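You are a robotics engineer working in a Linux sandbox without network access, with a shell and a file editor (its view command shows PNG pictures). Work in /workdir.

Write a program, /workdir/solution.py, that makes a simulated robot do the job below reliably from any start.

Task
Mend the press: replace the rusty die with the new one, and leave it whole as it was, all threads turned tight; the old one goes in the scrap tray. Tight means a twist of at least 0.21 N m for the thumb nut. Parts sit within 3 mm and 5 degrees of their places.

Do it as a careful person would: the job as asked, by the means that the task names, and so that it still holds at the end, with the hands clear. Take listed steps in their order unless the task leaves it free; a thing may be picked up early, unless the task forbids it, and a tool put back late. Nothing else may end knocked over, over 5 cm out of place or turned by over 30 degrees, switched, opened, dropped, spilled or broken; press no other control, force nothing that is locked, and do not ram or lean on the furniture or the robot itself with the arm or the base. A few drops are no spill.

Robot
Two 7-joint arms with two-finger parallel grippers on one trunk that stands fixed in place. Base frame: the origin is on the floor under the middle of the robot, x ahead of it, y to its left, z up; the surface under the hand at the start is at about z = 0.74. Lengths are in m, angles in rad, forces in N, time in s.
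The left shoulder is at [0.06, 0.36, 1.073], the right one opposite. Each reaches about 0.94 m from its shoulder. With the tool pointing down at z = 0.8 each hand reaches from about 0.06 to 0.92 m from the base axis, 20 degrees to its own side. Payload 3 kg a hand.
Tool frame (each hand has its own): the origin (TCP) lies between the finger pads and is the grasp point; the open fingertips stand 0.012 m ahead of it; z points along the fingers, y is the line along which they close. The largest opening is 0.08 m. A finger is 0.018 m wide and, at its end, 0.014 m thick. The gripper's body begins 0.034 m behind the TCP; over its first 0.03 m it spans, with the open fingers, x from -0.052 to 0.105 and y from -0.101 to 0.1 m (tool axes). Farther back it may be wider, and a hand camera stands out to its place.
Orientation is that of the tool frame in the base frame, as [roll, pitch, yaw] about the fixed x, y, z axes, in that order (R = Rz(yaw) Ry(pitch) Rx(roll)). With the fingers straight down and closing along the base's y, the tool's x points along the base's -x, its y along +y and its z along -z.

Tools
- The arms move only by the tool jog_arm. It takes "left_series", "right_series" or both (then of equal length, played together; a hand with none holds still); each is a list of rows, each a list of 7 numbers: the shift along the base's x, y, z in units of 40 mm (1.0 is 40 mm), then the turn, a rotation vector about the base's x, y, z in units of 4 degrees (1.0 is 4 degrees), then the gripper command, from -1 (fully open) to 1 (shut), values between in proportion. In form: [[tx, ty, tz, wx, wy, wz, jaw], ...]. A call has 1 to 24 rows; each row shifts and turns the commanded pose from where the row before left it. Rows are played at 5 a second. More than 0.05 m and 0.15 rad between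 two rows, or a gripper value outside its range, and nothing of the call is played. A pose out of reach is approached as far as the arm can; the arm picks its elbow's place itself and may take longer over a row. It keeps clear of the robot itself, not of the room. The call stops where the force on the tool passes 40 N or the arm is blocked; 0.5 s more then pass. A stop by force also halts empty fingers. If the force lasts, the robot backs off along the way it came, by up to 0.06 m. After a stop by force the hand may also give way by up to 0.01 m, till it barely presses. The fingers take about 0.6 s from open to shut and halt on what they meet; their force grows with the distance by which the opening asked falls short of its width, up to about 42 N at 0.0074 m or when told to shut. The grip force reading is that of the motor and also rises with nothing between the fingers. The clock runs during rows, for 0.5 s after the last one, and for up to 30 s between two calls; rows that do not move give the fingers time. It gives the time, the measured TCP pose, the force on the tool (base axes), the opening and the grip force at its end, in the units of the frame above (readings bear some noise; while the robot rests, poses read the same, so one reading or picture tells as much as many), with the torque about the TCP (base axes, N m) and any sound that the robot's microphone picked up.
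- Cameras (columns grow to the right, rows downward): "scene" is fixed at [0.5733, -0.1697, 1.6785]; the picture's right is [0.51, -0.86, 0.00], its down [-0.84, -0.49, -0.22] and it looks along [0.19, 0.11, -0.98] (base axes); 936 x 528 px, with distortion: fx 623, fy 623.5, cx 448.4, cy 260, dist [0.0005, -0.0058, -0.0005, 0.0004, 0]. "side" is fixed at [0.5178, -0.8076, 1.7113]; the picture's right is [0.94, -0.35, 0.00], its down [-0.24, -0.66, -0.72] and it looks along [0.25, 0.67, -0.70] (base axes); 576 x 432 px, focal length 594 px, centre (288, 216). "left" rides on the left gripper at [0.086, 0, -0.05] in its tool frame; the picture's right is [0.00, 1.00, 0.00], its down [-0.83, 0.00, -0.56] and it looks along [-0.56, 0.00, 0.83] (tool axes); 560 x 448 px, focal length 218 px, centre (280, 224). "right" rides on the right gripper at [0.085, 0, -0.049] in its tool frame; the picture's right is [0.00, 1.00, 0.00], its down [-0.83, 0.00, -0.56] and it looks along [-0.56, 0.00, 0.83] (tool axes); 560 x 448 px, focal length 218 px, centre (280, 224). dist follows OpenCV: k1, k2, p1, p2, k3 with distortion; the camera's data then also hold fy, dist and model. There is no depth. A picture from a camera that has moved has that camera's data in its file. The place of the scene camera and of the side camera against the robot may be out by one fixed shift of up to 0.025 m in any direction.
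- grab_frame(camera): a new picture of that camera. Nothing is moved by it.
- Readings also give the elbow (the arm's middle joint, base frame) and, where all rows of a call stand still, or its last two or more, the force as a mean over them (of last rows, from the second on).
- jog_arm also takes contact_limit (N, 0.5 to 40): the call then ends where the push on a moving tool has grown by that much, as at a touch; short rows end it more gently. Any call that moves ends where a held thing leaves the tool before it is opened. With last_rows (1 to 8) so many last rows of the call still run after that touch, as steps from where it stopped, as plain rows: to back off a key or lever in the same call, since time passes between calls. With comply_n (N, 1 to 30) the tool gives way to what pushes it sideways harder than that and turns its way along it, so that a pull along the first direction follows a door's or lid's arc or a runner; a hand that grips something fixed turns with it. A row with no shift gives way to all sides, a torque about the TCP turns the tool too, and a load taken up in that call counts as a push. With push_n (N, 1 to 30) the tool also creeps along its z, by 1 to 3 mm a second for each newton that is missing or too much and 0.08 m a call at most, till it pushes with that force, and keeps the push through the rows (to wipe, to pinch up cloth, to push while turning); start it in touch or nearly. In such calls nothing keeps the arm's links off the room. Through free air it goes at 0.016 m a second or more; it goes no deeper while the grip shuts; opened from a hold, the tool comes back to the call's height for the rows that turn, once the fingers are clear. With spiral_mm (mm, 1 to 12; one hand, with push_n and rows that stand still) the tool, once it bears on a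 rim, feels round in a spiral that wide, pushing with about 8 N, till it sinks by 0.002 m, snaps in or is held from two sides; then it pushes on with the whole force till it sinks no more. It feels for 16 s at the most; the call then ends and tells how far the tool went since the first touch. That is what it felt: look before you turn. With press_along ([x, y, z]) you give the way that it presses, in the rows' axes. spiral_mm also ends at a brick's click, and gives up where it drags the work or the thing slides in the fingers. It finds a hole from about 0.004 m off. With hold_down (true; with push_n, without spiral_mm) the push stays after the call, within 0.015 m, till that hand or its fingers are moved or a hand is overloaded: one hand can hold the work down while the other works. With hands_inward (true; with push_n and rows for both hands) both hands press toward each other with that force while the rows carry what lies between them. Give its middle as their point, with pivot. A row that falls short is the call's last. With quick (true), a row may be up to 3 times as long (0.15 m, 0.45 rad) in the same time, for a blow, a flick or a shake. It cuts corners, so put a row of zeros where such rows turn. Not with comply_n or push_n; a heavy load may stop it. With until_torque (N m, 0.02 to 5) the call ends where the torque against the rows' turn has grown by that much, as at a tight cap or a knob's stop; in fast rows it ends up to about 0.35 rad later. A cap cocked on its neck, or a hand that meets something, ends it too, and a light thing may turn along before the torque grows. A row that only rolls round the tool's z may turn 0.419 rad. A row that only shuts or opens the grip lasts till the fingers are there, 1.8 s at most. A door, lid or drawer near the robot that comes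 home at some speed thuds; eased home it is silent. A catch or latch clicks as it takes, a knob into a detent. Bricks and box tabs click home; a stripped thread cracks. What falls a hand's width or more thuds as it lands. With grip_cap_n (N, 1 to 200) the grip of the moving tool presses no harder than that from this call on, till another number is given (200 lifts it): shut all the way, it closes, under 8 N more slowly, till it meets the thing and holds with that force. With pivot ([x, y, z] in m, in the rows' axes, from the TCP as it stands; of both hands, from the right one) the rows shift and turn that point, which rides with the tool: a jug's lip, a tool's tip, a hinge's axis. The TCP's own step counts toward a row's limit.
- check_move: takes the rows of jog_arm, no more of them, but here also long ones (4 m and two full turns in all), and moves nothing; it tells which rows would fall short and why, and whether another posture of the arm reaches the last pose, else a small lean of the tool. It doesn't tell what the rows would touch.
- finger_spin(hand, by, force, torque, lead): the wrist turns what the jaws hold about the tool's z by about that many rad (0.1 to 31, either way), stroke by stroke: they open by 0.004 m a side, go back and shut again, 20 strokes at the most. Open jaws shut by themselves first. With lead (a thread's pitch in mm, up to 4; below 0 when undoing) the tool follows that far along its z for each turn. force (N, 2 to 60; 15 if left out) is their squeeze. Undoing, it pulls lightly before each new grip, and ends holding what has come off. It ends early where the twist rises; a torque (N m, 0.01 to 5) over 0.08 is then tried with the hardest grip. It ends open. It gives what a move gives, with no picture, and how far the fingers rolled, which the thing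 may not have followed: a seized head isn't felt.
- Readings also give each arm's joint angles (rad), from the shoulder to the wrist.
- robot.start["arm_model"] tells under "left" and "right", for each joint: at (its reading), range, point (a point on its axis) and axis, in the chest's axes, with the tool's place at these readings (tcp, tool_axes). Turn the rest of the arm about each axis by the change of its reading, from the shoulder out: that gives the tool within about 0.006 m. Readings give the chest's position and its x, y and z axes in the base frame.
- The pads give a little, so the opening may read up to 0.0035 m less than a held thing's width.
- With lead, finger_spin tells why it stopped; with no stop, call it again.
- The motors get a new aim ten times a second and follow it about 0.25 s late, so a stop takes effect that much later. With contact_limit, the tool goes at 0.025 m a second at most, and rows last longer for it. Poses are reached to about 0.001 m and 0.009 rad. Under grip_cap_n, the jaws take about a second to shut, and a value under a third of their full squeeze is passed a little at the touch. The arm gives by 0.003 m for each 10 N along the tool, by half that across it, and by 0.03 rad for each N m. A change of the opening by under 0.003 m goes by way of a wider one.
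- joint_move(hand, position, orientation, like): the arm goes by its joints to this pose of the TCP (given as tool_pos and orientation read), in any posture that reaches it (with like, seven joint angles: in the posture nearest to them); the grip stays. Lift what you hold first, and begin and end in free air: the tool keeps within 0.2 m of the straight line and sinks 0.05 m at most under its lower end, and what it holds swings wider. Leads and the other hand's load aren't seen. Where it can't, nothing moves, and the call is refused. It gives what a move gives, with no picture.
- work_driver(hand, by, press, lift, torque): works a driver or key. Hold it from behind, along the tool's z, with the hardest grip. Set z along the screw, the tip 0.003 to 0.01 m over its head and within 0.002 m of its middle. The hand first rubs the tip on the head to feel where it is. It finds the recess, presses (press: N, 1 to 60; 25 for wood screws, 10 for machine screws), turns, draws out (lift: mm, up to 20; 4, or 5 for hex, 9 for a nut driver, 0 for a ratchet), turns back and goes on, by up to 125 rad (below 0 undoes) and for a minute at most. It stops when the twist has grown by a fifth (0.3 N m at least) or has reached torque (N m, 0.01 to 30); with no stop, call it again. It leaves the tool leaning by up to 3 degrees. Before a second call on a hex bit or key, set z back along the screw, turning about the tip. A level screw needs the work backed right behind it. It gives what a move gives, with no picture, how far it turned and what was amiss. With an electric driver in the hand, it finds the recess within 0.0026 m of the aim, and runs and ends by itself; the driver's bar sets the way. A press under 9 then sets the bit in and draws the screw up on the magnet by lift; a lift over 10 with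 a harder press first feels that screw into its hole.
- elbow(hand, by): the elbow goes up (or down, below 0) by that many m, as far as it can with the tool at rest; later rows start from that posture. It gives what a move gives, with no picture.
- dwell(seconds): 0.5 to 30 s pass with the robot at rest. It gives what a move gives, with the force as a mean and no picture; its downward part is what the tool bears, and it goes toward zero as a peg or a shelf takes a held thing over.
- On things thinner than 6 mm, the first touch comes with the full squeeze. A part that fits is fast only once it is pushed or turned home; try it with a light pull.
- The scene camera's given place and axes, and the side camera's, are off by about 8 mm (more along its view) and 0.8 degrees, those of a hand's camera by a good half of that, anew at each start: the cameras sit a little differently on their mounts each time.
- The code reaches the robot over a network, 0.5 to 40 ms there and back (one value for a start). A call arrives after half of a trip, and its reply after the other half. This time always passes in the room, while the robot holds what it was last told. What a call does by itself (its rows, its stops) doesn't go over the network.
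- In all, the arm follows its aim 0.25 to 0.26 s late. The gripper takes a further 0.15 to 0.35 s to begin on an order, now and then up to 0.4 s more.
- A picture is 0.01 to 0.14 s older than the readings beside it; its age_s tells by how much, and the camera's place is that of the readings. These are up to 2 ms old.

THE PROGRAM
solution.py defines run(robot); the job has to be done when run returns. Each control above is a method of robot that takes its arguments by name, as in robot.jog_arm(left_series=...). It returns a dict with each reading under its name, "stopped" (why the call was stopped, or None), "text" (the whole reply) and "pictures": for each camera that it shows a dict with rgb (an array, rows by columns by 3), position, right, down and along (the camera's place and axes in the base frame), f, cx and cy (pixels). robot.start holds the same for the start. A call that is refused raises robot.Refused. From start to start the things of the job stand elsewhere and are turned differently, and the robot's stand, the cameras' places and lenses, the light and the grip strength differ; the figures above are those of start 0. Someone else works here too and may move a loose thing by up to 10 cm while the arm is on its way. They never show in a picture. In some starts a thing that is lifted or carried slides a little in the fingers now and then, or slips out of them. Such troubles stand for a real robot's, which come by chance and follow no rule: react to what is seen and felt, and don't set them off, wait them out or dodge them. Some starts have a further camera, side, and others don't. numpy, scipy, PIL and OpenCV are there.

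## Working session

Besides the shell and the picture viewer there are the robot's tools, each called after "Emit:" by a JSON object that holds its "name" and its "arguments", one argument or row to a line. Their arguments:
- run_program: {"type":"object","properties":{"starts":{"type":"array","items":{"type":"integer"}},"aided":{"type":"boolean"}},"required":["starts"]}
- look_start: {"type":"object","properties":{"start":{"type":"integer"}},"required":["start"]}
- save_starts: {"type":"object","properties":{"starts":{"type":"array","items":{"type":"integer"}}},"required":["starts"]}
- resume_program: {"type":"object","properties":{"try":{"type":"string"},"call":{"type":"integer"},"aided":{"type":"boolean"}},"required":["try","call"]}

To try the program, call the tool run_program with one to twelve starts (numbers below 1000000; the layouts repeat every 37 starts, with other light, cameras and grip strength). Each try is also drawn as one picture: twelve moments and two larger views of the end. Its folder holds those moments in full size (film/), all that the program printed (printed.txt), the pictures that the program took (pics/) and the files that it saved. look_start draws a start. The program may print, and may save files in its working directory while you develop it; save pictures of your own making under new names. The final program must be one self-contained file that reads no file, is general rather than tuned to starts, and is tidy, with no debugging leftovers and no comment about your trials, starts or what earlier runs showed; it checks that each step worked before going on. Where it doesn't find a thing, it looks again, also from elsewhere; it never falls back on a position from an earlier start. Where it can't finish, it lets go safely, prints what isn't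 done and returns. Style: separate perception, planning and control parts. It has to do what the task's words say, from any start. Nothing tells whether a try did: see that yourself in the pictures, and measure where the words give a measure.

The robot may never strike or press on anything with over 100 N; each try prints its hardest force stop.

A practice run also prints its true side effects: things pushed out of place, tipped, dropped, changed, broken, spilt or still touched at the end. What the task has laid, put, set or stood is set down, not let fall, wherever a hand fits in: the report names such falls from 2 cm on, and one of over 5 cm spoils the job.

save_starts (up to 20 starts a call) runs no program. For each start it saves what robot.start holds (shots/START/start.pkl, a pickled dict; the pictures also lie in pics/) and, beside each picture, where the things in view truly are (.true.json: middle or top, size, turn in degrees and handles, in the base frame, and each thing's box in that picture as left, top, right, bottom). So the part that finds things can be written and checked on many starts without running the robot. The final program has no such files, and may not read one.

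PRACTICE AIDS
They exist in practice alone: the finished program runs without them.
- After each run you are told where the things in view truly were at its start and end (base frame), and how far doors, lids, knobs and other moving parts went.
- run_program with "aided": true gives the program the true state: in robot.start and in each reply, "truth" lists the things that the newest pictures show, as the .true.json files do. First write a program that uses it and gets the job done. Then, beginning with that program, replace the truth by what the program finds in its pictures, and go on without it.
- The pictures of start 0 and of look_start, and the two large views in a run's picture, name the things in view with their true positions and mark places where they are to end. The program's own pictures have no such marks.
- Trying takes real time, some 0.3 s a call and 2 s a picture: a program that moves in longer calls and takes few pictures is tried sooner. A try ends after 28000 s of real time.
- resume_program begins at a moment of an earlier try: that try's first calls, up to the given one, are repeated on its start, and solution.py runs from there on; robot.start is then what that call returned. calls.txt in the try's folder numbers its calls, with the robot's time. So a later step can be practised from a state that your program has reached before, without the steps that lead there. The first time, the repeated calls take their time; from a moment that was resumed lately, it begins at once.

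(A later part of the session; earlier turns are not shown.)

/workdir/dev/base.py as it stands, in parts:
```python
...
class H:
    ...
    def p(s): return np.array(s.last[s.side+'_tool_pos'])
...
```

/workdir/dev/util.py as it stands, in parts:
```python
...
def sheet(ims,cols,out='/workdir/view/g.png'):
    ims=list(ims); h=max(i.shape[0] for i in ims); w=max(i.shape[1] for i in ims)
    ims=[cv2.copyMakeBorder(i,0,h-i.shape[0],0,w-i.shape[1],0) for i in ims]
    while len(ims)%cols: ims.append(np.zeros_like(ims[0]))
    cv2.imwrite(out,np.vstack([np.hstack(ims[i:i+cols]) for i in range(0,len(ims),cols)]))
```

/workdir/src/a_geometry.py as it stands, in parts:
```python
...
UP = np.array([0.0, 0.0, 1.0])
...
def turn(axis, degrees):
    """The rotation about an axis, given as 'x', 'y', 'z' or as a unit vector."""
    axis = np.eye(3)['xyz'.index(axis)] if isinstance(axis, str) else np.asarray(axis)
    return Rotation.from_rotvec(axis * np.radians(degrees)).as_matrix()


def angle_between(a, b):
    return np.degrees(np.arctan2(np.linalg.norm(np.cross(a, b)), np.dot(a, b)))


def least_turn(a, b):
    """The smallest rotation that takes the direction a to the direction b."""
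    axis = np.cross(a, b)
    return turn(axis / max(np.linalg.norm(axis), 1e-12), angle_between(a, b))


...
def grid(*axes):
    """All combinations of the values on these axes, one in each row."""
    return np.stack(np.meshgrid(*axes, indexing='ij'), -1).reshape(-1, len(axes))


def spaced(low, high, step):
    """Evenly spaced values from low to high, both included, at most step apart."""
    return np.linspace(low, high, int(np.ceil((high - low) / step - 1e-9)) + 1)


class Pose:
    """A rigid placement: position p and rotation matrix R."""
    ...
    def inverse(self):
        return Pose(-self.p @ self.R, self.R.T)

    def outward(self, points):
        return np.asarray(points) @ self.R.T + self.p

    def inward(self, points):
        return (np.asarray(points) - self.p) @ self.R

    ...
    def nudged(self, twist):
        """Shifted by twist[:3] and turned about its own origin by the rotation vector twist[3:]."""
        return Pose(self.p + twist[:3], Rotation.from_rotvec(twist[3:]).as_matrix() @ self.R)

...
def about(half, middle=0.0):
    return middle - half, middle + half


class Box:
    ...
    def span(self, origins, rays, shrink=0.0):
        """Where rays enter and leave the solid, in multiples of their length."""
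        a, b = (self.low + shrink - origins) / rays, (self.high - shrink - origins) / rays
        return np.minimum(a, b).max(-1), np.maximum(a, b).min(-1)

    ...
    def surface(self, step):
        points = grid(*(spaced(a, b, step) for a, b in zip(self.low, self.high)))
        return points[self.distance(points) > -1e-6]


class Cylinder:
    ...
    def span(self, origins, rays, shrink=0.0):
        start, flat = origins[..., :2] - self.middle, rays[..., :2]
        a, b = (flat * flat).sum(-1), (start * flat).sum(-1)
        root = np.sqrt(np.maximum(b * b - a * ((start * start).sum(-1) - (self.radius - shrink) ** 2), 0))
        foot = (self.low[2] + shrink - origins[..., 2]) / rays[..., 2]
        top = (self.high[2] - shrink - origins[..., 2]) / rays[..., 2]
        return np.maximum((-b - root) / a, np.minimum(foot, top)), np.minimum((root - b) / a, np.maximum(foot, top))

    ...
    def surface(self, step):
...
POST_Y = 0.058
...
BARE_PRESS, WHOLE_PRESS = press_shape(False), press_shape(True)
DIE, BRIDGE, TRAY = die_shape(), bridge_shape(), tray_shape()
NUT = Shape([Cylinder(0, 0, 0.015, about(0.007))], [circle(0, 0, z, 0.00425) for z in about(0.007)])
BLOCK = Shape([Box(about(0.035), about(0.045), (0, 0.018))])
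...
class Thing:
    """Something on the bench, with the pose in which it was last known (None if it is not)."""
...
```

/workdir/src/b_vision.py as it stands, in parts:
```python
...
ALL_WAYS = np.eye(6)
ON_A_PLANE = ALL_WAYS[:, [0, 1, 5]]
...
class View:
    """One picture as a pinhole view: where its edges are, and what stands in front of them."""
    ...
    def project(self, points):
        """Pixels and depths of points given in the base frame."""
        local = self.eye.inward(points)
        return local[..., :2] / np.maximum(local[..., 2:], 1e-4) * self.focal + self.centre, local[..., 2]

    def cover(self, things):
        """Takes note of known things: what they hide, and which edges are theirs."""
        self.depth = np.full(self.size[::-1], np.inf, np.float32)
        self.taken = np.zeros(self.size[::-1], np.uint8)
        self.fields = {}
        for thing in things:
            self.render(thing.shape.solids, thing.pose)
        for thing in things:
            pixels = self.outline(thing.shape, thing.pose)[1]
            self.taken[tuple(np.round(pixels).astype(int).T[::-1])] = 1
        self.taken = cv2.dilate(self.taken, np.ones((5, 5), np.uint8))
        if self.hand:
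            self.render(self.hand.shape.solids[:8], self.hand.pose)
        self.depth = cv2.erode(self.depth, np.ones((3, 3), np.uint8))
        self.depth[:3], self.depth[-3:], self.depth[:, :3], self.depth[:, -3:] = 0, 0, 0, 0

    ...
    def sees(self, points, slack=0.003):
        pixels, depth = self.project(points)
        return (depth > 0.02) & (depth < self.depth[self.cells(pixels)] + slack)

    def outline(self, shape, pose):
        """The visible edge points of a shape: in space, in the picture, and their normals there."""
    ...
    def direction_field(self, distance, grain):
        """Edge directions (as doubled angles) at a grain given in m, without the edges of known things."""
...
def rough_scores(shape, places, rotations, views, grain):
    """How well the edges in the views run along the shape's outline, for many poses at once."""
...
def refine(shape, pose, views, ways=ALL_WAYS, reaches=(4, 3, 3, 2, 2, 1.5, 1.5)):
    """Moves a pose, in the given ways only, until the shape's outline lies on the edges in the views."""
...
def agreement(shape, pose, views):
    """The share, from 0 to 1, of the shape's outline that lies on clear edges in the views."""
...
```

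View /workdir/view/g.png

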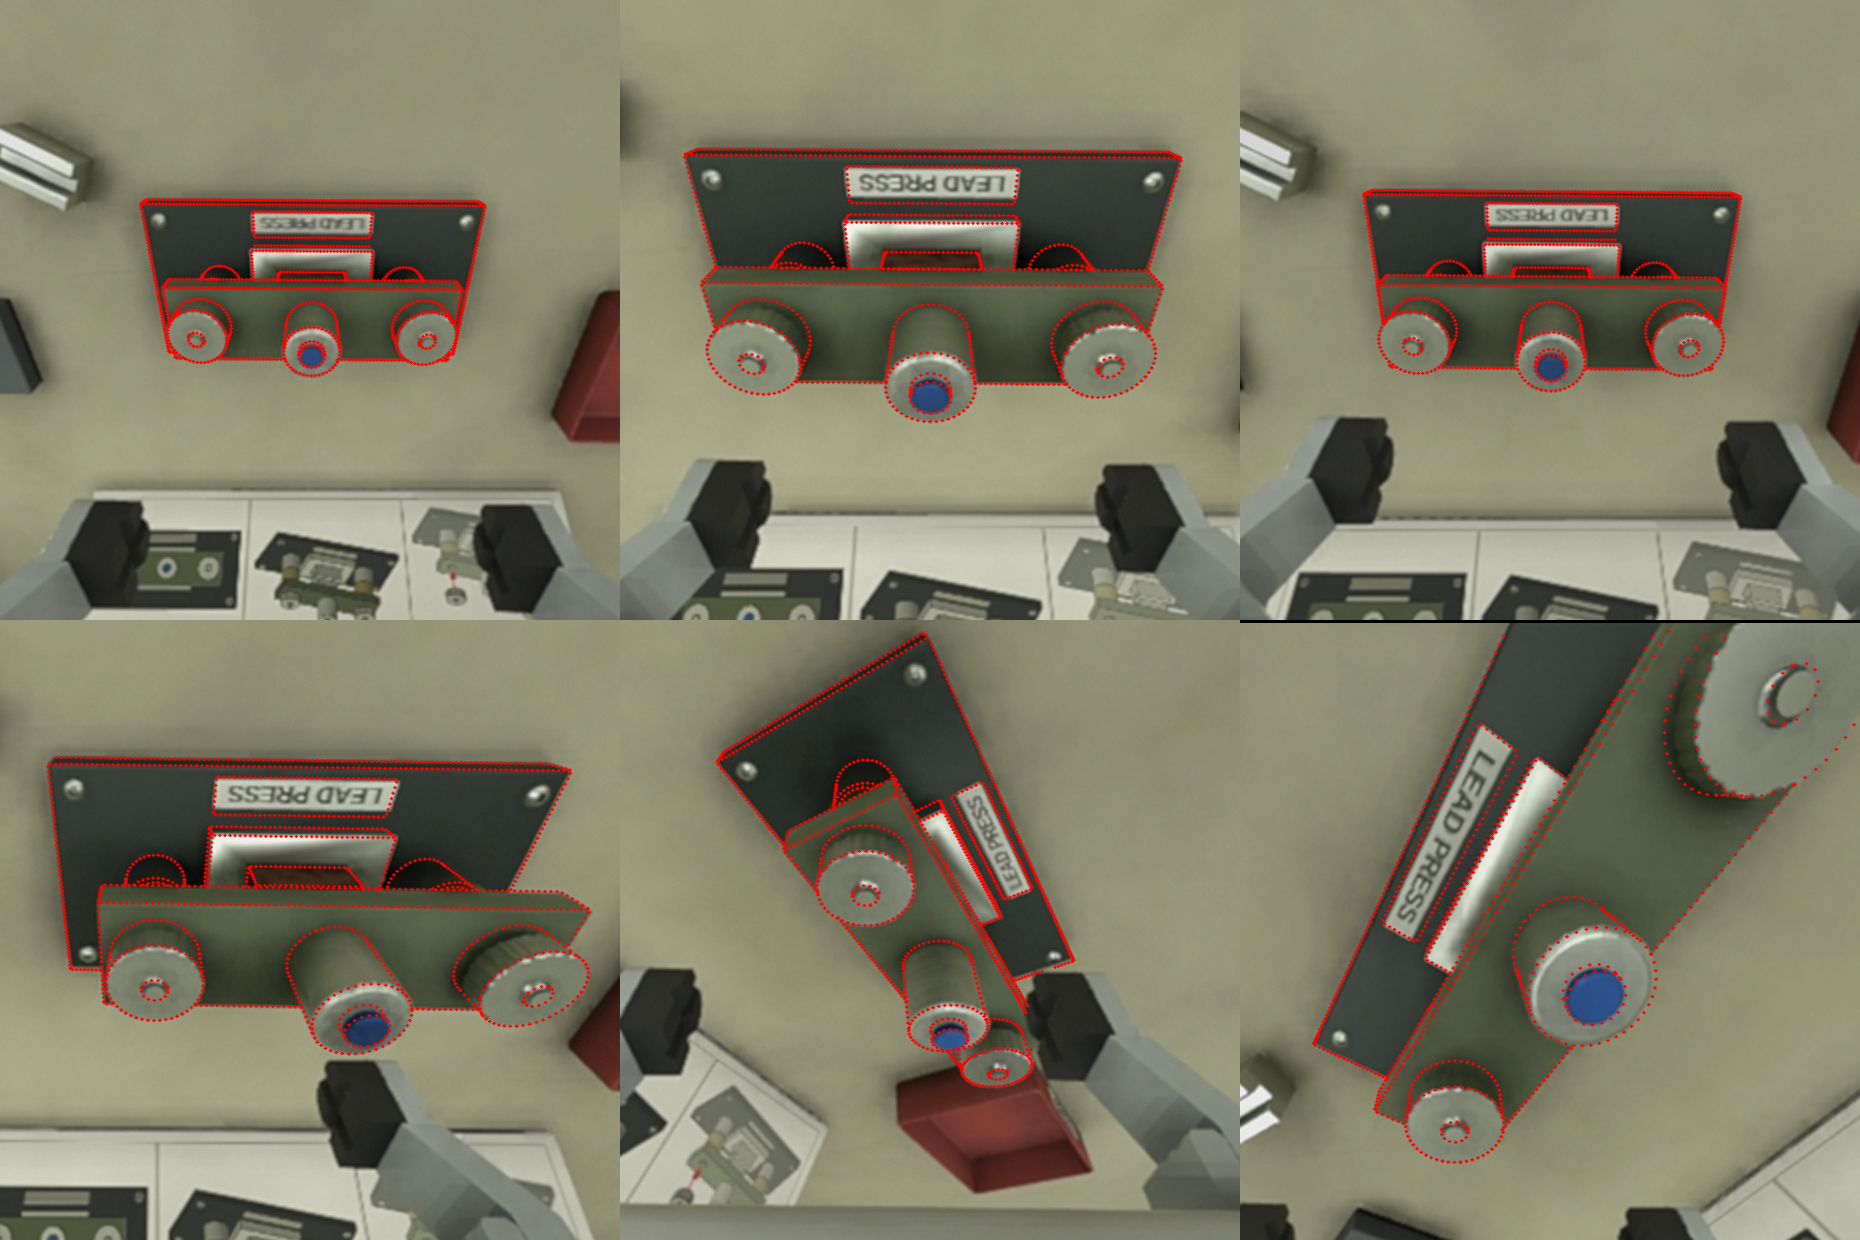

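```bash
cd /workdir/src && cat >> a_geometry.py <<'E'

@dataclass(eq=False)
class Grip:
    """A way to hold a part: the line along which the fingers close, the width there, and the grasp point."""
    across: np.ndarray
    width: float
    point: tuple


@dataclass(eq=False)
class Part(Thing):
    """A loose part: its place in the press, the ways it can lie (upright first) and be held (best first)."""
    seat: Pose = None
    rests: tuple = (np.eye(3),)
    grips: tuple = ()
    rusty: bool = False

    def like(self, pose, reference):
        """Of the poses that look the same as this one, the one nearest to the reference rotation."""
        if self.shape is NUT:
            axis = pose.R[:, 2] * np.copysign(1, pose.R[:, 2] @ reference[:, 2])
            return Pose(pose.p, least_turn(reference[:, 2], axis) @ reference)
        return Pose(pose.p, max((pose.R, pose.R @ turn('z', 180)), key=lambda R: np.trace(reference.T @ R)))

    def gap(self, a, b):
        """The distance and the angle between two poses of the part."""
        turned = Rotation.from_matrix(self.like(a, b.R).R @ b.R.T)
        return np.linalg.norm(a.p - b.p), np.degrees(turned.magnitude())


def new_parts():
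    """The two nuts, the bridge, the rusty die and the new die."""
    x, y = np.eye(3)[:2]
    nuts = [Part(f'{side} thumb nut', NUT, seat=Pose((0, post, 0.075)), rests=(np.eye(3), turn('x', 90)),
                 grips=tuple(Grip(turn('z', yaw) @ x, 0.03, (0, 0, 0.007)) for yaw in range(0, 180, 15)))
            for side, post in zip(('right', 'left'), about(POST_Y))]
    bridge = Part('bridge', BRIDGE, seat=Pose((0, 0, 0.067)),
                  rests=(np.eye(3), turn('y', 66), turn('y', 105), turn('x', 153)),
                  grips=(Grip(x, 0.042, (0, 0, 0.004)), Grip(y, 0.027, (0, 0, 0.02))))
    dies = [Part(name, DIE, seat=Pose((0, 0, 0.0255)), rests=(np.eye(3), turn('y', 90), turn('x', 90), turn('y', 180)),
                 grips=(Grip(x, 0.026, (0, 0, 0.0125)), Grip(y, 0.04, (0, 0, 0.0125))), rusty=rusty)
            for name, rusty in (('rusty die', True), ('new die', False))]
    return nuts, bridge, *dies

E
cat > c_search.py <<'E'

@dataclass
class Match:
    pose: Pose
    score: float


def yawed(rest, step, span=360):
    return Rotation.from_euler('z', np.arange(0, span, step)[:, None], degrees=True).as_matrix() @ rest


def all_pairs(places, rotations):
    return np.repeat(places, len(rotations), 0), np.tile(rotations, (len(places), 1, 1))


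def leaders(scores, places, rotations, count, near=0.008):
    """The indices of the best poses, leaving out those that are close to a better one."""
    order = np.argsort(-scores)[:5000]
    picks = []
    while len(order) and len(picks) < count:
        picks.append(order[0])
        alike = np.abs((rotations[order] * rotations[order[0]]).sum(1)).min(1) > 0.95
        order = order[~alike | (np.linalg.norm(places[order] - places[order[0]], axis=1) > near)]
    return picks


def find_level(shape, views, places, rotations, grain, ways=ON_A_PLANE):
    """The best match of a large shape that stands level at one of these places, turned in one of these ways."""
    places, rotations = all_pairs(places, rotations)
    picks = leaders(rough_scores(shape, places, rotations, views, grain), places, rotations, 4, 3 * grain)
    poses = [refine(shape, Pose(places[k], rotations[k]), views, ways, (7, 6, 4, 4, 3, 3, 2, 2, 1.5, 1.5, 1.5))
             for k in picks]
    return max((Match(pose, agreement(shape, pose, views)) for pose in poses), key=lambda match: match.score)


def tinted(view, places, test, radius):
    """Those places round which most of the picture passes the colour test."""
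    size = max(3, int(2 * radius * view.focal[0] / np.linalg.norm(places.mean(0) - view.eye.p)))
    share = cv2.blur(test(*np.moveaxis(view.rgb, -1, 0)).astype(np.float32), (size, size))
    return places[(share[view.cells(view.project(places)[0])] > 0.55) & view.sees(places)]


def is_dark(red, green, blue):
    return red + green + blue < 290


def is_red(red, green, blue):
    return red > 1.35 * green + 5


def calibrate(sightings, press):
    """From the press as each view shows it: the true pose of the press, and how each camera sits on its mount."""
    cameras = sorted({camera for camera, _, _ in sightings})
    slack = np.concatenate([[0.005] * 3 + [0.01] * 3 if camera in ('left', 'right') else [0.02] * 3 + [0.015] * 3
                            for camera in cameras])
    seen = []
    for camera, view, pose in sightings:
        points, pixels, _ = view.outline(WHOLE_PRESS, pose)
        seen.append((camera, view, pose.inward(points[::12]), pixels[::12]))

    def unpack(values):
        mounts = {camera: Pose().nudged(values[4 + 6 * i:10 + 6 * i]) for i, camera in enumerate(cameras)}
        return press.nudged(np.r_[values[:3], 0, 0, values[3]]), mounts

    def misfit(values):
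        pose, mounts = unpack(values)
        errors = [values[4:] / slack]
        for camera, view, points, pixels in seen:
            local = (view.reported @ mounts[camera]).inward(pose.outward(points))
            errors.append((local[:, :2] / local[:, 2:] * view.focal + view.centre - pixels).ravel())
        return np.concatenate(errors)

    solution = least_squares(misfit, np.zeros(4 + len(slack)), x_scale=0.01)
    return *unpack(solution.x), np.sqrt(np.mean(solution.fun[len(slack):] ** 2))


class Relief:
    """The heights of the bench and of the known things on it, within a box of places."""
    STEP = 0.002

    def __init__(self, things, level, places):
        self.corner = places[:, :2].min(0) - 0.1
        axes = [np.arange(low, high, self.STEP) for low, high in zip(self.corner, places[:, :2].max(0) + 0.1)]
        sky = grid(*axes, [level + 1.0])
        heights = np.full(len(sky), level)
        for thing in things:
            near = np.flatnonzero(np.abs(sky[:, :2] - thing.pose.p[:2]).max(1) < 0.12)
            for solid in thing.shape.solids:
                enter, leave = solid.span(thing.pose.inward(sky[near]), -UP @ thing.pose.R + 1e-9, 0.0005)
                heights[near] = np.maximum(heights[near], np.where(enter < leave, level + 1.0005 - enter, level))
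        self.heights = ndimage.minimum_filter(heights.reshape(len(axes[0]), -1), 2)

    def lower(self, shape, places, rotations):
        """The places at which the shape, let down from above, first touches."""
        hull = shape.surface(0.013).astype(np.float32)
        places = np.array(places)
        for start in range(0, len(places), 4000):
            batch = slice(start, start + 4000)
            offsets = hull @ rotations[batch].transpose(0, 2, 1).astype(np.float32)
            cells = (offsets[..., :2] + (places[batch, None, :2] - self.corner).astype(np.float32)) / self.STEP + 0.5
            cells = np.clip(cells.astype(np.int32), 0, np.array(self.heights.shape) - 1)
            places[batch, 2] = (self.heights[cells[..., 0], cells[..., 1]] - offsets[..., 2]).max(1)
        return places


def busy(places, views, radius):
    """Those places round which the views that see them show edges that no known thing accounts for."""
    votes, voters = np.zeros(len(places)), np.zeros(len(places))
    for view in views:
        distance = np.linalg.norm(places.mean(0) - view.eye.p)
        edges = np.linalg.norm(view.direction_field(distance, 0.003), axis=-1) > 0.45
        size = max(3, int(2 * radius * view.focal[0] / distance))
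        share = cv2.blur(edges.astype(np.float32), (size, size))[view.cells(view.project(places)[0])]
        seen = view.sees(places, 0.05)
        votes, voters = votes + seen * (share > 0.12), voters + seen
    return places[votes > 0.6 * voters]


def looks_rusty(shape, pose, views):
    """Whether the faces that a shape in this pose shows are red-brown."""
    points, red = pose.outward(0.8 * shape.surface(0.006)), []
    for view in views:
        colours = view.rgb[view.cells(view.project(points[view.sees(points, 0.0)])[0])]
        red += list(is_red(*colours.T))
    return len(red) > 0 and np.mean(red) > 0.4


def settle_match(part, pose, views, relief):
    """Refines a rough pose; it ends level on its support if the pictures allow that."""
    free = refine(part.shape, pose, views)
    best = Match(free, agreement(part.shape, free, views))
    lows = [sign * rest[2] * flip for rest in part.rests for flip in ([1, 1, 1], [-1, -1, 1])
            for sign in ((1, -1) if part.shape is NUT else (1,))]
    for start in (free, pose):
        up = start.R @ min(lows, key=lambda low: angle_between(start.R @ low, UP))
        if angle_between(up, UP) < 12:
            R = least_turn(up, UP) @ start.R
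            level = refine(part.shape, Pose(relief.lower(part.shape, [start.p], R[None])[0], R), views, ON_A_PLANE)
            score = agreement(part.shape, level, views)
            if score > 0.92 * best.score:
                return Match(level, score)
    return best


def recognise(part, views, others, level, places, any_way, seats=(), count=1):
    """The best matches of a part that lies at one of these places, upright or any way, or in one of the seats."""
    for view in views:
        view.cover(others)
    relief, random = Relief(others, level, places), np.random.default_rng(0)
    places = busy(places, views, 0.022)
    matches = [Match(pose, agreement(part.shape, pose, views))
               for pose in (refine(part.shape, seat, views, ALL_WAYS[:, :3]) for seat in seats)]
    if len(places):
        step = 5 if part.shape is BRIDGE else 10
        rotations = [np.eye(3)[None] if part.shape is NUT else yawed(part.rests[0], step, 180)]
        rotations += [yawed(rest, 1.5 * step) for rest in part.rests[1:] if any_way]
        places, rotations = all_pairs(places, np.concatenate(rotations))
        scores = np.zeros(0)
        for spread in ((1.5, 1.2, 1.0, 0.7, 0.4, 0) if any_way else (0,)):
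            fresh = slice(len(scores), None)
            places[fresh] = relief.lower(part.shape, places[fresh], rotations[fresh])
            scores = np.r_[scores, rough_scores(part.shape, places[fresh], rotations[fresh], views, 0.003)]
            if spread:
                picks = np.repeat(leaders(scores, places, rotations, int(40 * spread), 0.005), int(200 / spread))
                wobble = Rotation.from_rotvec(random.normal(0, 0.02 * step * spread, (len(picks), 3))).as_matrix()
                places = np.r_[places, places[picks] + random.normal(0, 0.003 * spread, (len(picks), 3))]
                rotations = np.r_[rotations, wobble @ rotations[picks]]
        matches += [settle_match(part, Pose(places[k], rotations[k]), views, relief)
                    for k in leaders(scores, places, rotations, 3 + 3 * count)]
    best = []
    for match in sorted(matches, key=lambda match: -match.score):
        if (all(np.linalg.norm(match.pose.p - other.pose.p) > 0.03 for other in best)
                and (part.shape is not DIE or part.rusty == looks_rusty(DIE, match.pose, views))):
            best.append(match)
    return best[:count]


class Surface:
    """Which parts of the bench top are bare, and where tall clutter stands, from a view of all of it."""
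    STEP = 0.005
    X, Y = np.arange(0.4, 1.2, STEP), np.arange(-0.7, 0.7, STEP)

    def __init__(self, view, press, things):
        view.cover(things)
        self.level = press.p[2]
        self.places = grid(self.X, self.Y, [self.level])
        shape = len(self.X), len(self.Y)
        cells = view.cells(view.project(self.places)[0])
        strength = np.sqrt((view.slope[0] ** 2 + view.slope[1] ** 2).sum(-1))
        regions = ndimage.label(ndimage.binary_erosion(strength < 1.6 * view.faint, iterations=1))[0][cells]
        ring = (np.linalg.norm(self.places - press.p, axis=1) < 0.17) & (regions > 0)
        bare = regions == np.bincount(regions[ring]).argmax()
        colours = view.rgb[cells] + 1
        ratio = np.log(colours / np.median(colours[bare & ring], 0))
        pictured = (view.depth[cells] > 0).reshape(shape)
        bare = (bare & (np.ptp(ratio, axis=1) < 0.15) & (np.abs(ratio.mean(1)) < 0.5)).reshape(shape) & pictured
        known = ndimage.binary_dilation(np.isfinite(view.depth[cells]).reshape(shape) & pictured, iterations=2)
        self.room = ndimage.distance_transform_edt(bare | known) * self.STEP
        on_bench = np.cumsum(bare, 0) > 0
        tall = ndimage.binary_opening(on_bench & pictured & ~bare & ~known, np.ones((11, 11)))
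        inside = ndimage.distance_transform_edt(tall).ravel() * self.STEP
        self.open = (on_bench & ~ndimage.binary_erosion(tall, iterations=4)).ravel()
        slope = (inside > 0) & (inside < 0.12)
        self.clutter = self.places[slope] + np.outer(2.2 * inside[slope], UP)

    def room_at(self, points):
        """How far the bench is bare round these points."""
        cells = np.round((points[..., :2] - [self.X[0], self.Y[0]]) / self.STEP).astype(int)
        cells = np.clip(cells, 0, np.array(self.room.shape) - 1)
        return self.room[cells[..., 0], cells[..., 1]]

    def holds(self, places):
        """Which of these places are on the bench and outside the clutter."""
        cells = np.round((places[:, :2] - [self.X[0], self.Y[0]]) / self.STEP).astype(int)
        cells = np.clip(cells, 0, np.array(self.room.shape) - 1)
        return self.open.reshape(self.room.shape)[cells[:, 0], cells[:, 1]]

E
cat a_geometry.py b_vision.py c_search.py > ../dev/lib.py
cd .. && cat > dev/t2.py <<'E'
from util import *; from lib import *
ims=[]; maps=[]
for s in map(int,sys.argv[1:]):
    d=pickle.load(open(f'shots/{s}/start.pkl','rb')); T={}
    for c in ('side','left','right','scene'):
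        for x in json.load(open(f'shots/{s}/pics/000_{c}.true.json'))['things']: T[x['name']]=x
    t=time.time(); v=View(d['pictures']['scene'])
    area=grid(spaced(.5,1.0,.006),spaced(-.55,.55,.006),[0.74])
    pl=tinted(v,area+UP*0.02,is_dark,0.04)-UP*0.02
    m=find_level(WHOLE_PRESS,[v],pl,yawed(np.eye(3),5),0.006); t1=time.time()
    P=Pose(np.r_[T['punch bridge']['centre'][:2],0.74])
    m6=refine(WHOLE_PRESS,m.pose,[v])
    v0=View(d['pictures']['scene']); v0.eye=P@m.pose.inverse()@v0.eye; v=v0
    things=[Thing('p',WHOLE_PRESS,P)]; v.cover(things)
    tr=find_level(TRAY,[v],tinted(v,area,is_red,0.04),yawed(np.eye(3),5,180),0.006); things.append(Thing('t',TRAY,tr.pose)); v.cover(things)
    S=Surface(v,P,things); pl2=tinted(v,area,is_dark,0.028); pl2=pl2[v.sees(pl2)]
    bl=find_level(BLOCK,[v],pl2,yawed(np.eye(3),6,180),0.006); things.append(Thing('b',BLOCK,bl.pose)); t2=time.time()
    S=Surface(v,P,things)
    nuts,bridge,rusty,new=new_parts()
    a=grid(spaced(.5,.97,.004),spaced(-.55,.55,.004),[0.755]); a=a[S.holds(a)]
    ms=recognise(new,[v],things,0.74,a,False,count=3); t3=time.time()
    e=lambda p,n:((p.p-T[n]['centre'])[:2]*1000).round().astype(int) if n in T else None
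    print(s,len(pl),'press %.2f'%m.score,e(m.pose,'punch bridge'),round(m.pose.yaw),'tray %.2f'%tr.score,e(tr.pose,'scrap tray'),'block %.2f'%bl.score,e(bl.pose,'kitting block'),'die',[('%.2f'%k.score,int(np.linalg.norm(e(k.pose,'new die')))) for k in ms],np.diff([t,t1,t2,t3]).round(1),round(v.faint,1))
    im=np.dstack([np.clip(S.room*3000,0,255),S.open.reshape(S.room.shape)*60,0*S.room]).astype(np.uint8)
    c=np.round((S.clutter[:,:2]-[.4,-.7])/.005).astype(int); im[c[:,0],c[:,1],2]=255
    top=v.rgb[v.cells(v.project(S.places)[0])].reshape(160,-1,3)[...,::-1].clip(0,255).astype(np.uint8)
    maps.append(np.vstack([top[::-1,::-1],im[::-1,::-1]]))
sheet(maps,7)
E
python3 dev/t2.py $(seq 0 20) 2>&1 | tail -30
```

```text
0 1133 press 0.69 [2 0] 180 tray 0.74 [-120 -544] block 0.80 [-100  503] die [('0.60', 254), ('0.41', 302), ('0.34', 290)] [3.7 1.2 1.5] 3.0
1 988 press 0.61 [10 -1] -180 tray 0.69 None block 0.76 [-101  505] die [('0.75', 328), ('0.50', 363)] [1.2 1.2 1.4] 3.0
2 1813 press 0.57 [13 -1] 179 tray 0.65 [-123 -543] block 0.67 [  2 468] die [('0.53', 203), ('0.51', 746), ('0.47', 735)] [1.8 0.9 1.5] 3.0
3 983 press 0.67 [ 4 -9] 179 tray 0.73 [-121 -544] block 0.81 [-100  504] die [('0.56', 319), ('0.52', 177), ('0.45', 177)] [1.1 1.2 1.7] 3.0
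4 2936 press 0.66 [17  6] -1 tray 0.55 [0 2] block 0.53 [0 0] die [('0.65', 1), ('0.48', 362), ('0.48', 262)] [2.5 1.1 1.8] 3.0
5 1996 press 0.59 [8 0] 0 tray 0.65 [1 6] block 0.72 None die [('0.64', 7), ('0.53', 421), ('0.44', 380)] [2.6 0.9 2. ] 3.0
6 1040 press 0.66 [-3  0] 0 tray 0.63 None block 0.78 None die [('0.45', 271), ('0.43', 8), ('0.36', 386)] [1.2 1.1 1.4] 3.0
7 1288 press 0.60 [21 10] -180 tray 0.67 [-123 -542] block 0.70 None die [('0.62', 392), ('0.48', 659), ('0.39', 693)] [1.3 1.2 1.5] 3.0
Traceback (most recent call last):
  File "/workdir/dev/t2.py", line 18, in <module>
    S=Surface(v,P,things)
  File "/workdir/dev/lib.py", line 685, in __init__
    view.cover(things)
    ~~~~~~~~~~^^^^^^^^
  File "/workdir/dev/lib.py", line 378, in cover
    self.taken[tuple(np.round(pixels).astype(int).T[::-1])] = 1
    ~~~~~~~~~~^^^^^^^^^^^^^^^^^^^^^^^^^^^^^^^^^^^^^^^^^^^^^
IndexError: index 528 is out of bounds for axis 0 with size 528
```

View /workdir/view/g.png

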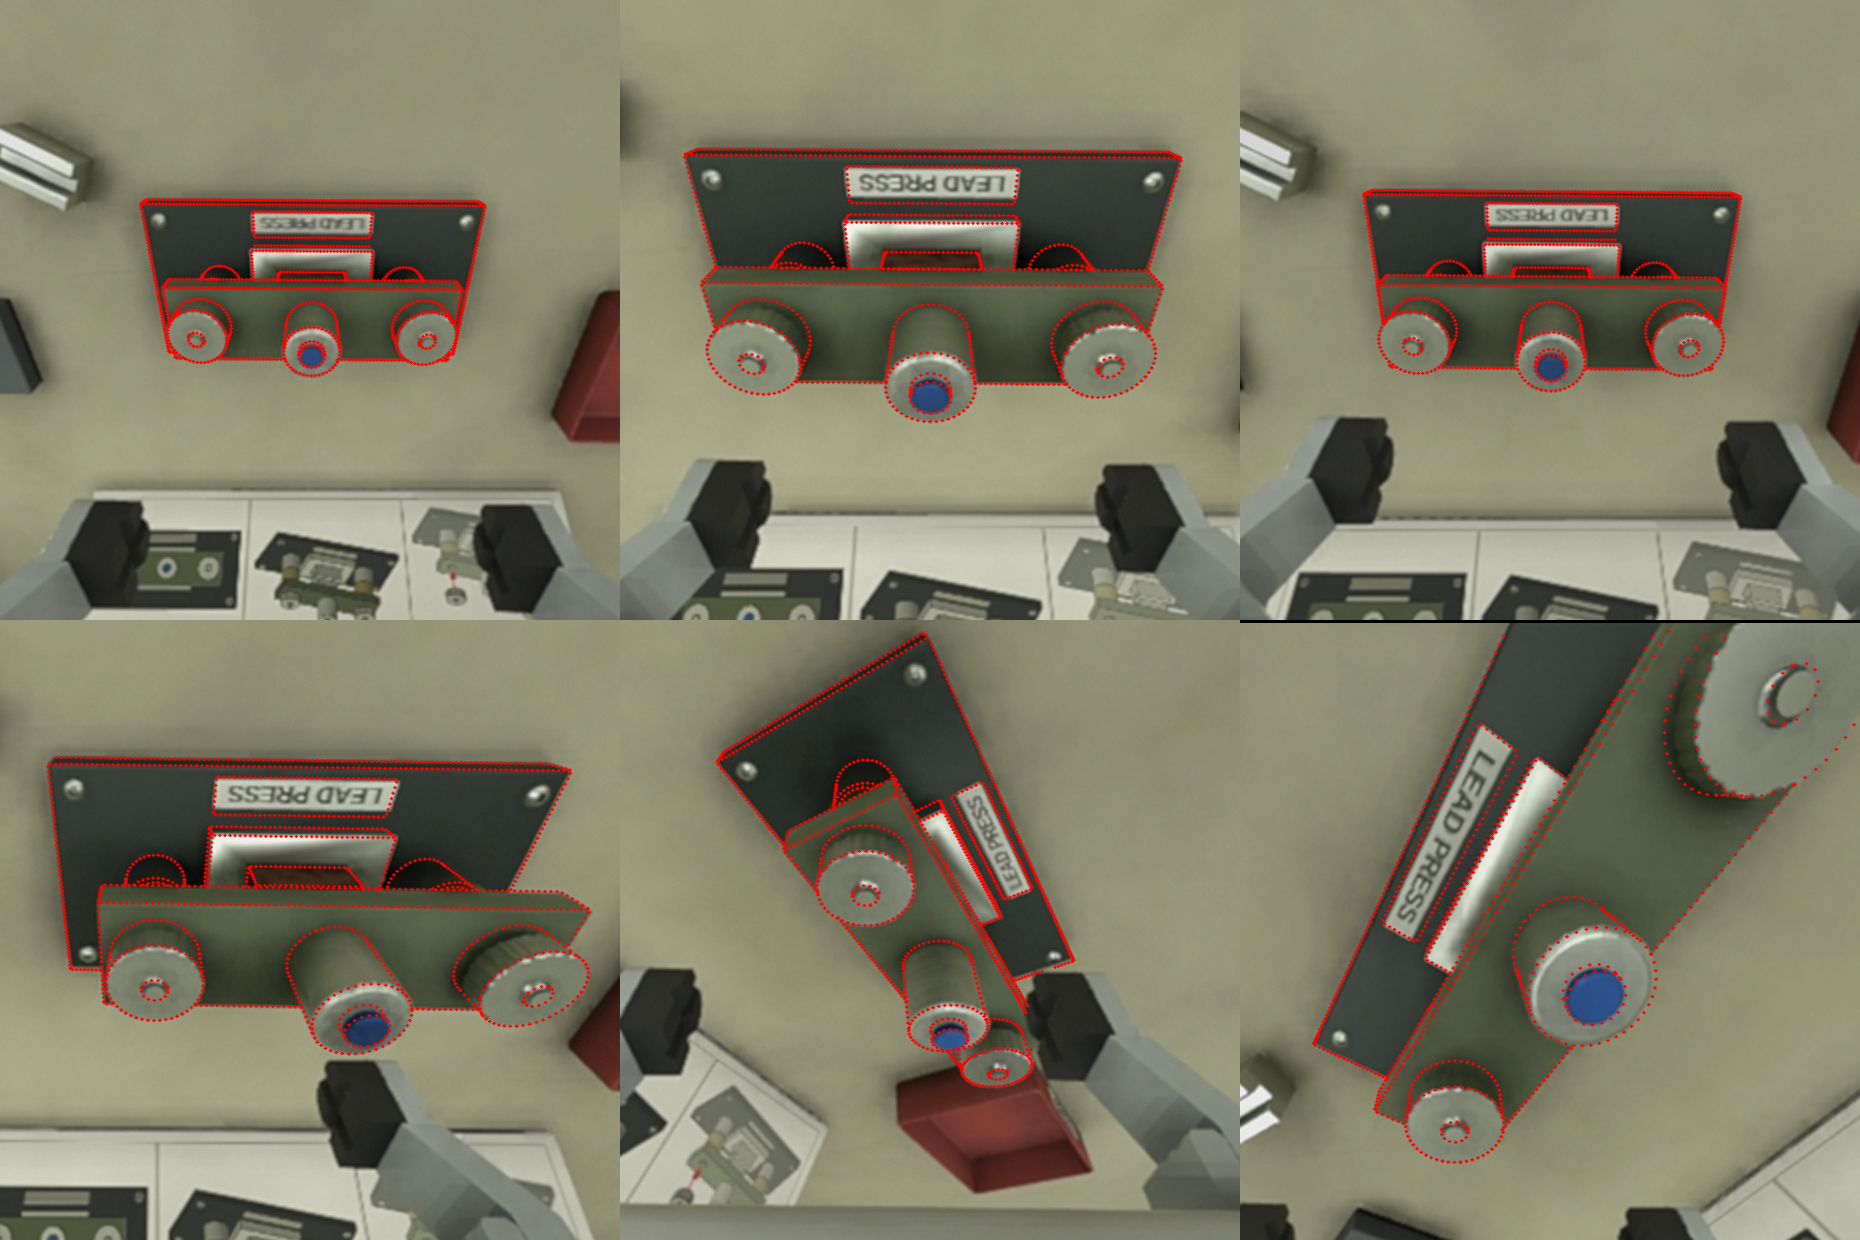

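```bash
cd /workdir/src && python3 - <<'E'
import re
s=open('b_vision.py').read()
s=s.replace("self.taken[tuple(np.round(pixels).astype(int).T[::-1])] = 1","self.taken[self.cells(pixels)] = 1")
s=s.replace("""            pixels = self.outline(thing.shape, thing.pose)[1]
            self.taken[self.cells(pixels)] = 1""","""            self.taken[self.cells(self.outline(thing.shape, thing.pose)[1])] = 1""")
open('b_vision.py','w').write(s)
s=open('c_search.py').read()
s=s.replace("np.arange(0, span, step)[:, None]","np.arange(-span / 2, span / 2, step)[:, None]")
open('c_search.py','w').write(s)
E
cat a_geometry.py b_vision.py c_search.py > ../dev/lib.py; cd ..; sed -i 's/yawed(np.eye(3),5),0.006/yawed(np.eye(3),5,180),0.006/' dev/t2.py; python3 dev/t2.py $(seq 0 27) 2>&1 | tail -30
```

```text
0 1133 press 0.71 [2 0] 0 tray 0.74 [0 4] block 0.80 [ 0 -3] die [('0.58', 621), ('0.55', 3), ('0.42', 684)] [2.5 1.2 2.7] 3.0
1 988 press 0.62 [10 -1] 0 tray 0.70 None block 0.76 [ 0 -5] die [('0.75', 2), ('0.37', 21), ('0.36', 117)] [0.9 1.1 2.4] 3.0
2 1813 press 0.59 [13  0] -1 tray 0.74 [2 6] block 0.67 [ 0 -7] die [('0.50', 214), ('0.45', 283), ('0.45', 635)] [1.4 1.7 2.7] 3.0
3 983 press 0.68 [ 4 -9] -1 tray 0.73 [1 4] block 0.81 [ 0 -4] die [('0.65', 3), ('0.58', 337), ('0.52', 389)] [1.8 0.8 1.5] 3.0
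4 2936 press 0.66 [17  6] -1 tray 0.55 [0 2] block 0.53 [0 0] die [('0.66', 1), ('0.52', 342), ('0.48', 368)] [1.9 2.  1.7] 3.0
5 1996 press 0.59 [8 0] 0 tray 0.65 [1 6] block 0.72 None die [('0.64', 7), ('0.44', 380), ('0.38', 96)] [1.8 1.2 1.6] 3.0
6 1040 press 0.66 [-3  0] 0 tray 0.63 None block 0.78 None die [('0.48', 12), ('0.37', 389), ('0.34', 391)] [1.2 0.9 1.8] 3.0
7 1288 press 0.61 [21 10] 0 tray 0.75 [3 6] block 0.70 None die [('0.62', 7), ('0.50', 399), ('0.32', 282)] [1.9 1.3 1.7] 3.0
8 1335 press 0.70 [-18 -12] 0 tray 0.76 None block 0.72 [ 0 -2] die [('0.78', 2), ('0.46', 132), ('0.43', 191)] [1.1 1.  1.3] 3.0
9 1284 press 0.63 [19  4] 0 tray 0.68 [3 7] block 0.71 None die [('0.74', 1), ('0.57', 502), ('0.46', 524)] [1.1 1.2 2. ] 3.0
10 2568 press 0.66 [17 -2] 0 tray 0.74 [2 3] block 0.80 [ 1 -3] die [('0.68', 2), ('0.50', 451), ('0.44', 681)] [1.9 1.2 1.9] 3.0
11 1702 press 0.70 [1 6] 0 tray 0.72 [-1 -1] block 0.76 None die [('0.66', 1), ('0.48', 504), ('0.46', 551)] [1.6 1.2 1.5] 3.0
12 918 press 0.70 [-3 -5] 0 tray 0.72 [1 9] block 0.77 None die [('0.65', 2), ('0.41', 252), ('0.31', 408)] [1.4 0.8 1.7] 3.0
13 1167 press 0.65 [ 6 -1] 0 tray 0.67 None block 0.73 [ 0 -5] die [('0.67', 2), ('0.53', 13), ('0.49', 186)] [1.2 1.2 1.7] 3.0
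14 1560 press 0.70 [11 -5] 0 tray 0.77 None block 0.83 [ 0 -2] die [('0.70', 1), ('0.57', 166), ('0.46', 134)] [2.1 1.  2.6] 3.0
15 2344 press 0.67 [ 2 -2] 1 tray 0.67 None block 0.43 [165 103] die [('0.42', 473), ('0.39', 449), ('0.38', 645)] [1.3 1.4 1.5] 3.0
16 1015 press 0.72 [-5  0] 0 tray 0.71 [0 1] block 0.79 None die [('0.56', 1), ('0.52', 516), ('0.47', 320)] [1.3 0.7 2.1] 3.0
17 3056 press 0.67 [10  9] -1 tray 0.78 [0 3] block 0.64 [1 1] die [('0.74', 1), ('0.53', 309), ('0.47', 406)] [1.7 1.3 2.1] 3.0
18 2401 press 0.61 [ 11 -28] 0 tray 0.74 [1 2] block 0.69 [ 0 -7] die [('0.65', 5), ('0.56', 412), ('0.45', 359)] [1.5 1.4 1.8] 3.0
19 1249 press 0.71 [-24  -9] -1 tray 0.70 [-1 -2] block 0.73 [0 1] die [('0.78', 1), ('0.57', 107), ('0.34', 100)] [0.9 1.1 1.6] 3.0
20 2144 press 0.62 [20 -6] -1 tray 0.69 None block 0.75 None die [('0.65', 4), ('0.52', 157), ('0.50', 147)] [1.2 1.3 1.5] 3.0
21 2187 press 0.69 [ 2 17] -1 tray 0.71 [0 6] block 0.78 [ 1 -1] die [('0.76', 4), ('0.53', 307), ('0.40', 172)] [1.2 1.1 1.7] 3.0
22 1960 press 0.59 [11  1] 0 tray 0.62 [2 6] block 0.71 [ 1 -6] die [('0.61', 265), ('0.51', 8), ('0.47', 258)] [1.3 1.1 1.8] 3.0
23 956 press 0.41 [  7 -68] -1 tray 0.74 [-1 57] block 0.82 None die [('0.53', 514), ('0.43', 335), ('0.40', 482)] [0.8 0.8 1.7] 3.0
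24 1937 press 0.66 [9 8] 0 tray 0.76 None block 0.80 None die [('0.57', 1), ('0.50', 278), ('0.46', 253)] [1.3 1.  1.7] 3.0
25 1551 press 0.70 [ 0 -9] 1 tray 0.74 [0 3] block 0.80 [ 0 -2] die [('0.57', 1), ('0.46', 369), ('0.46', 332)] [1.1 0.9 1.7] 3.0
26 903 press 0.68 [-7 -9] 0 tray 0.67 None block 0.79 [ 0 -5] die [('0.67', 1), ('0.59', 603), ('0.41', 23)] [0.8 0.7 1.5] 3.0
27 2035 press 0.71 [ 9 10] 0 tray 0.75 [0 0] block 0.39 [-297  -53] die [('0.57', 1), ('0.45', 105), ('0.45', 58)] [1.1 1.1 1.4] 3.0
```

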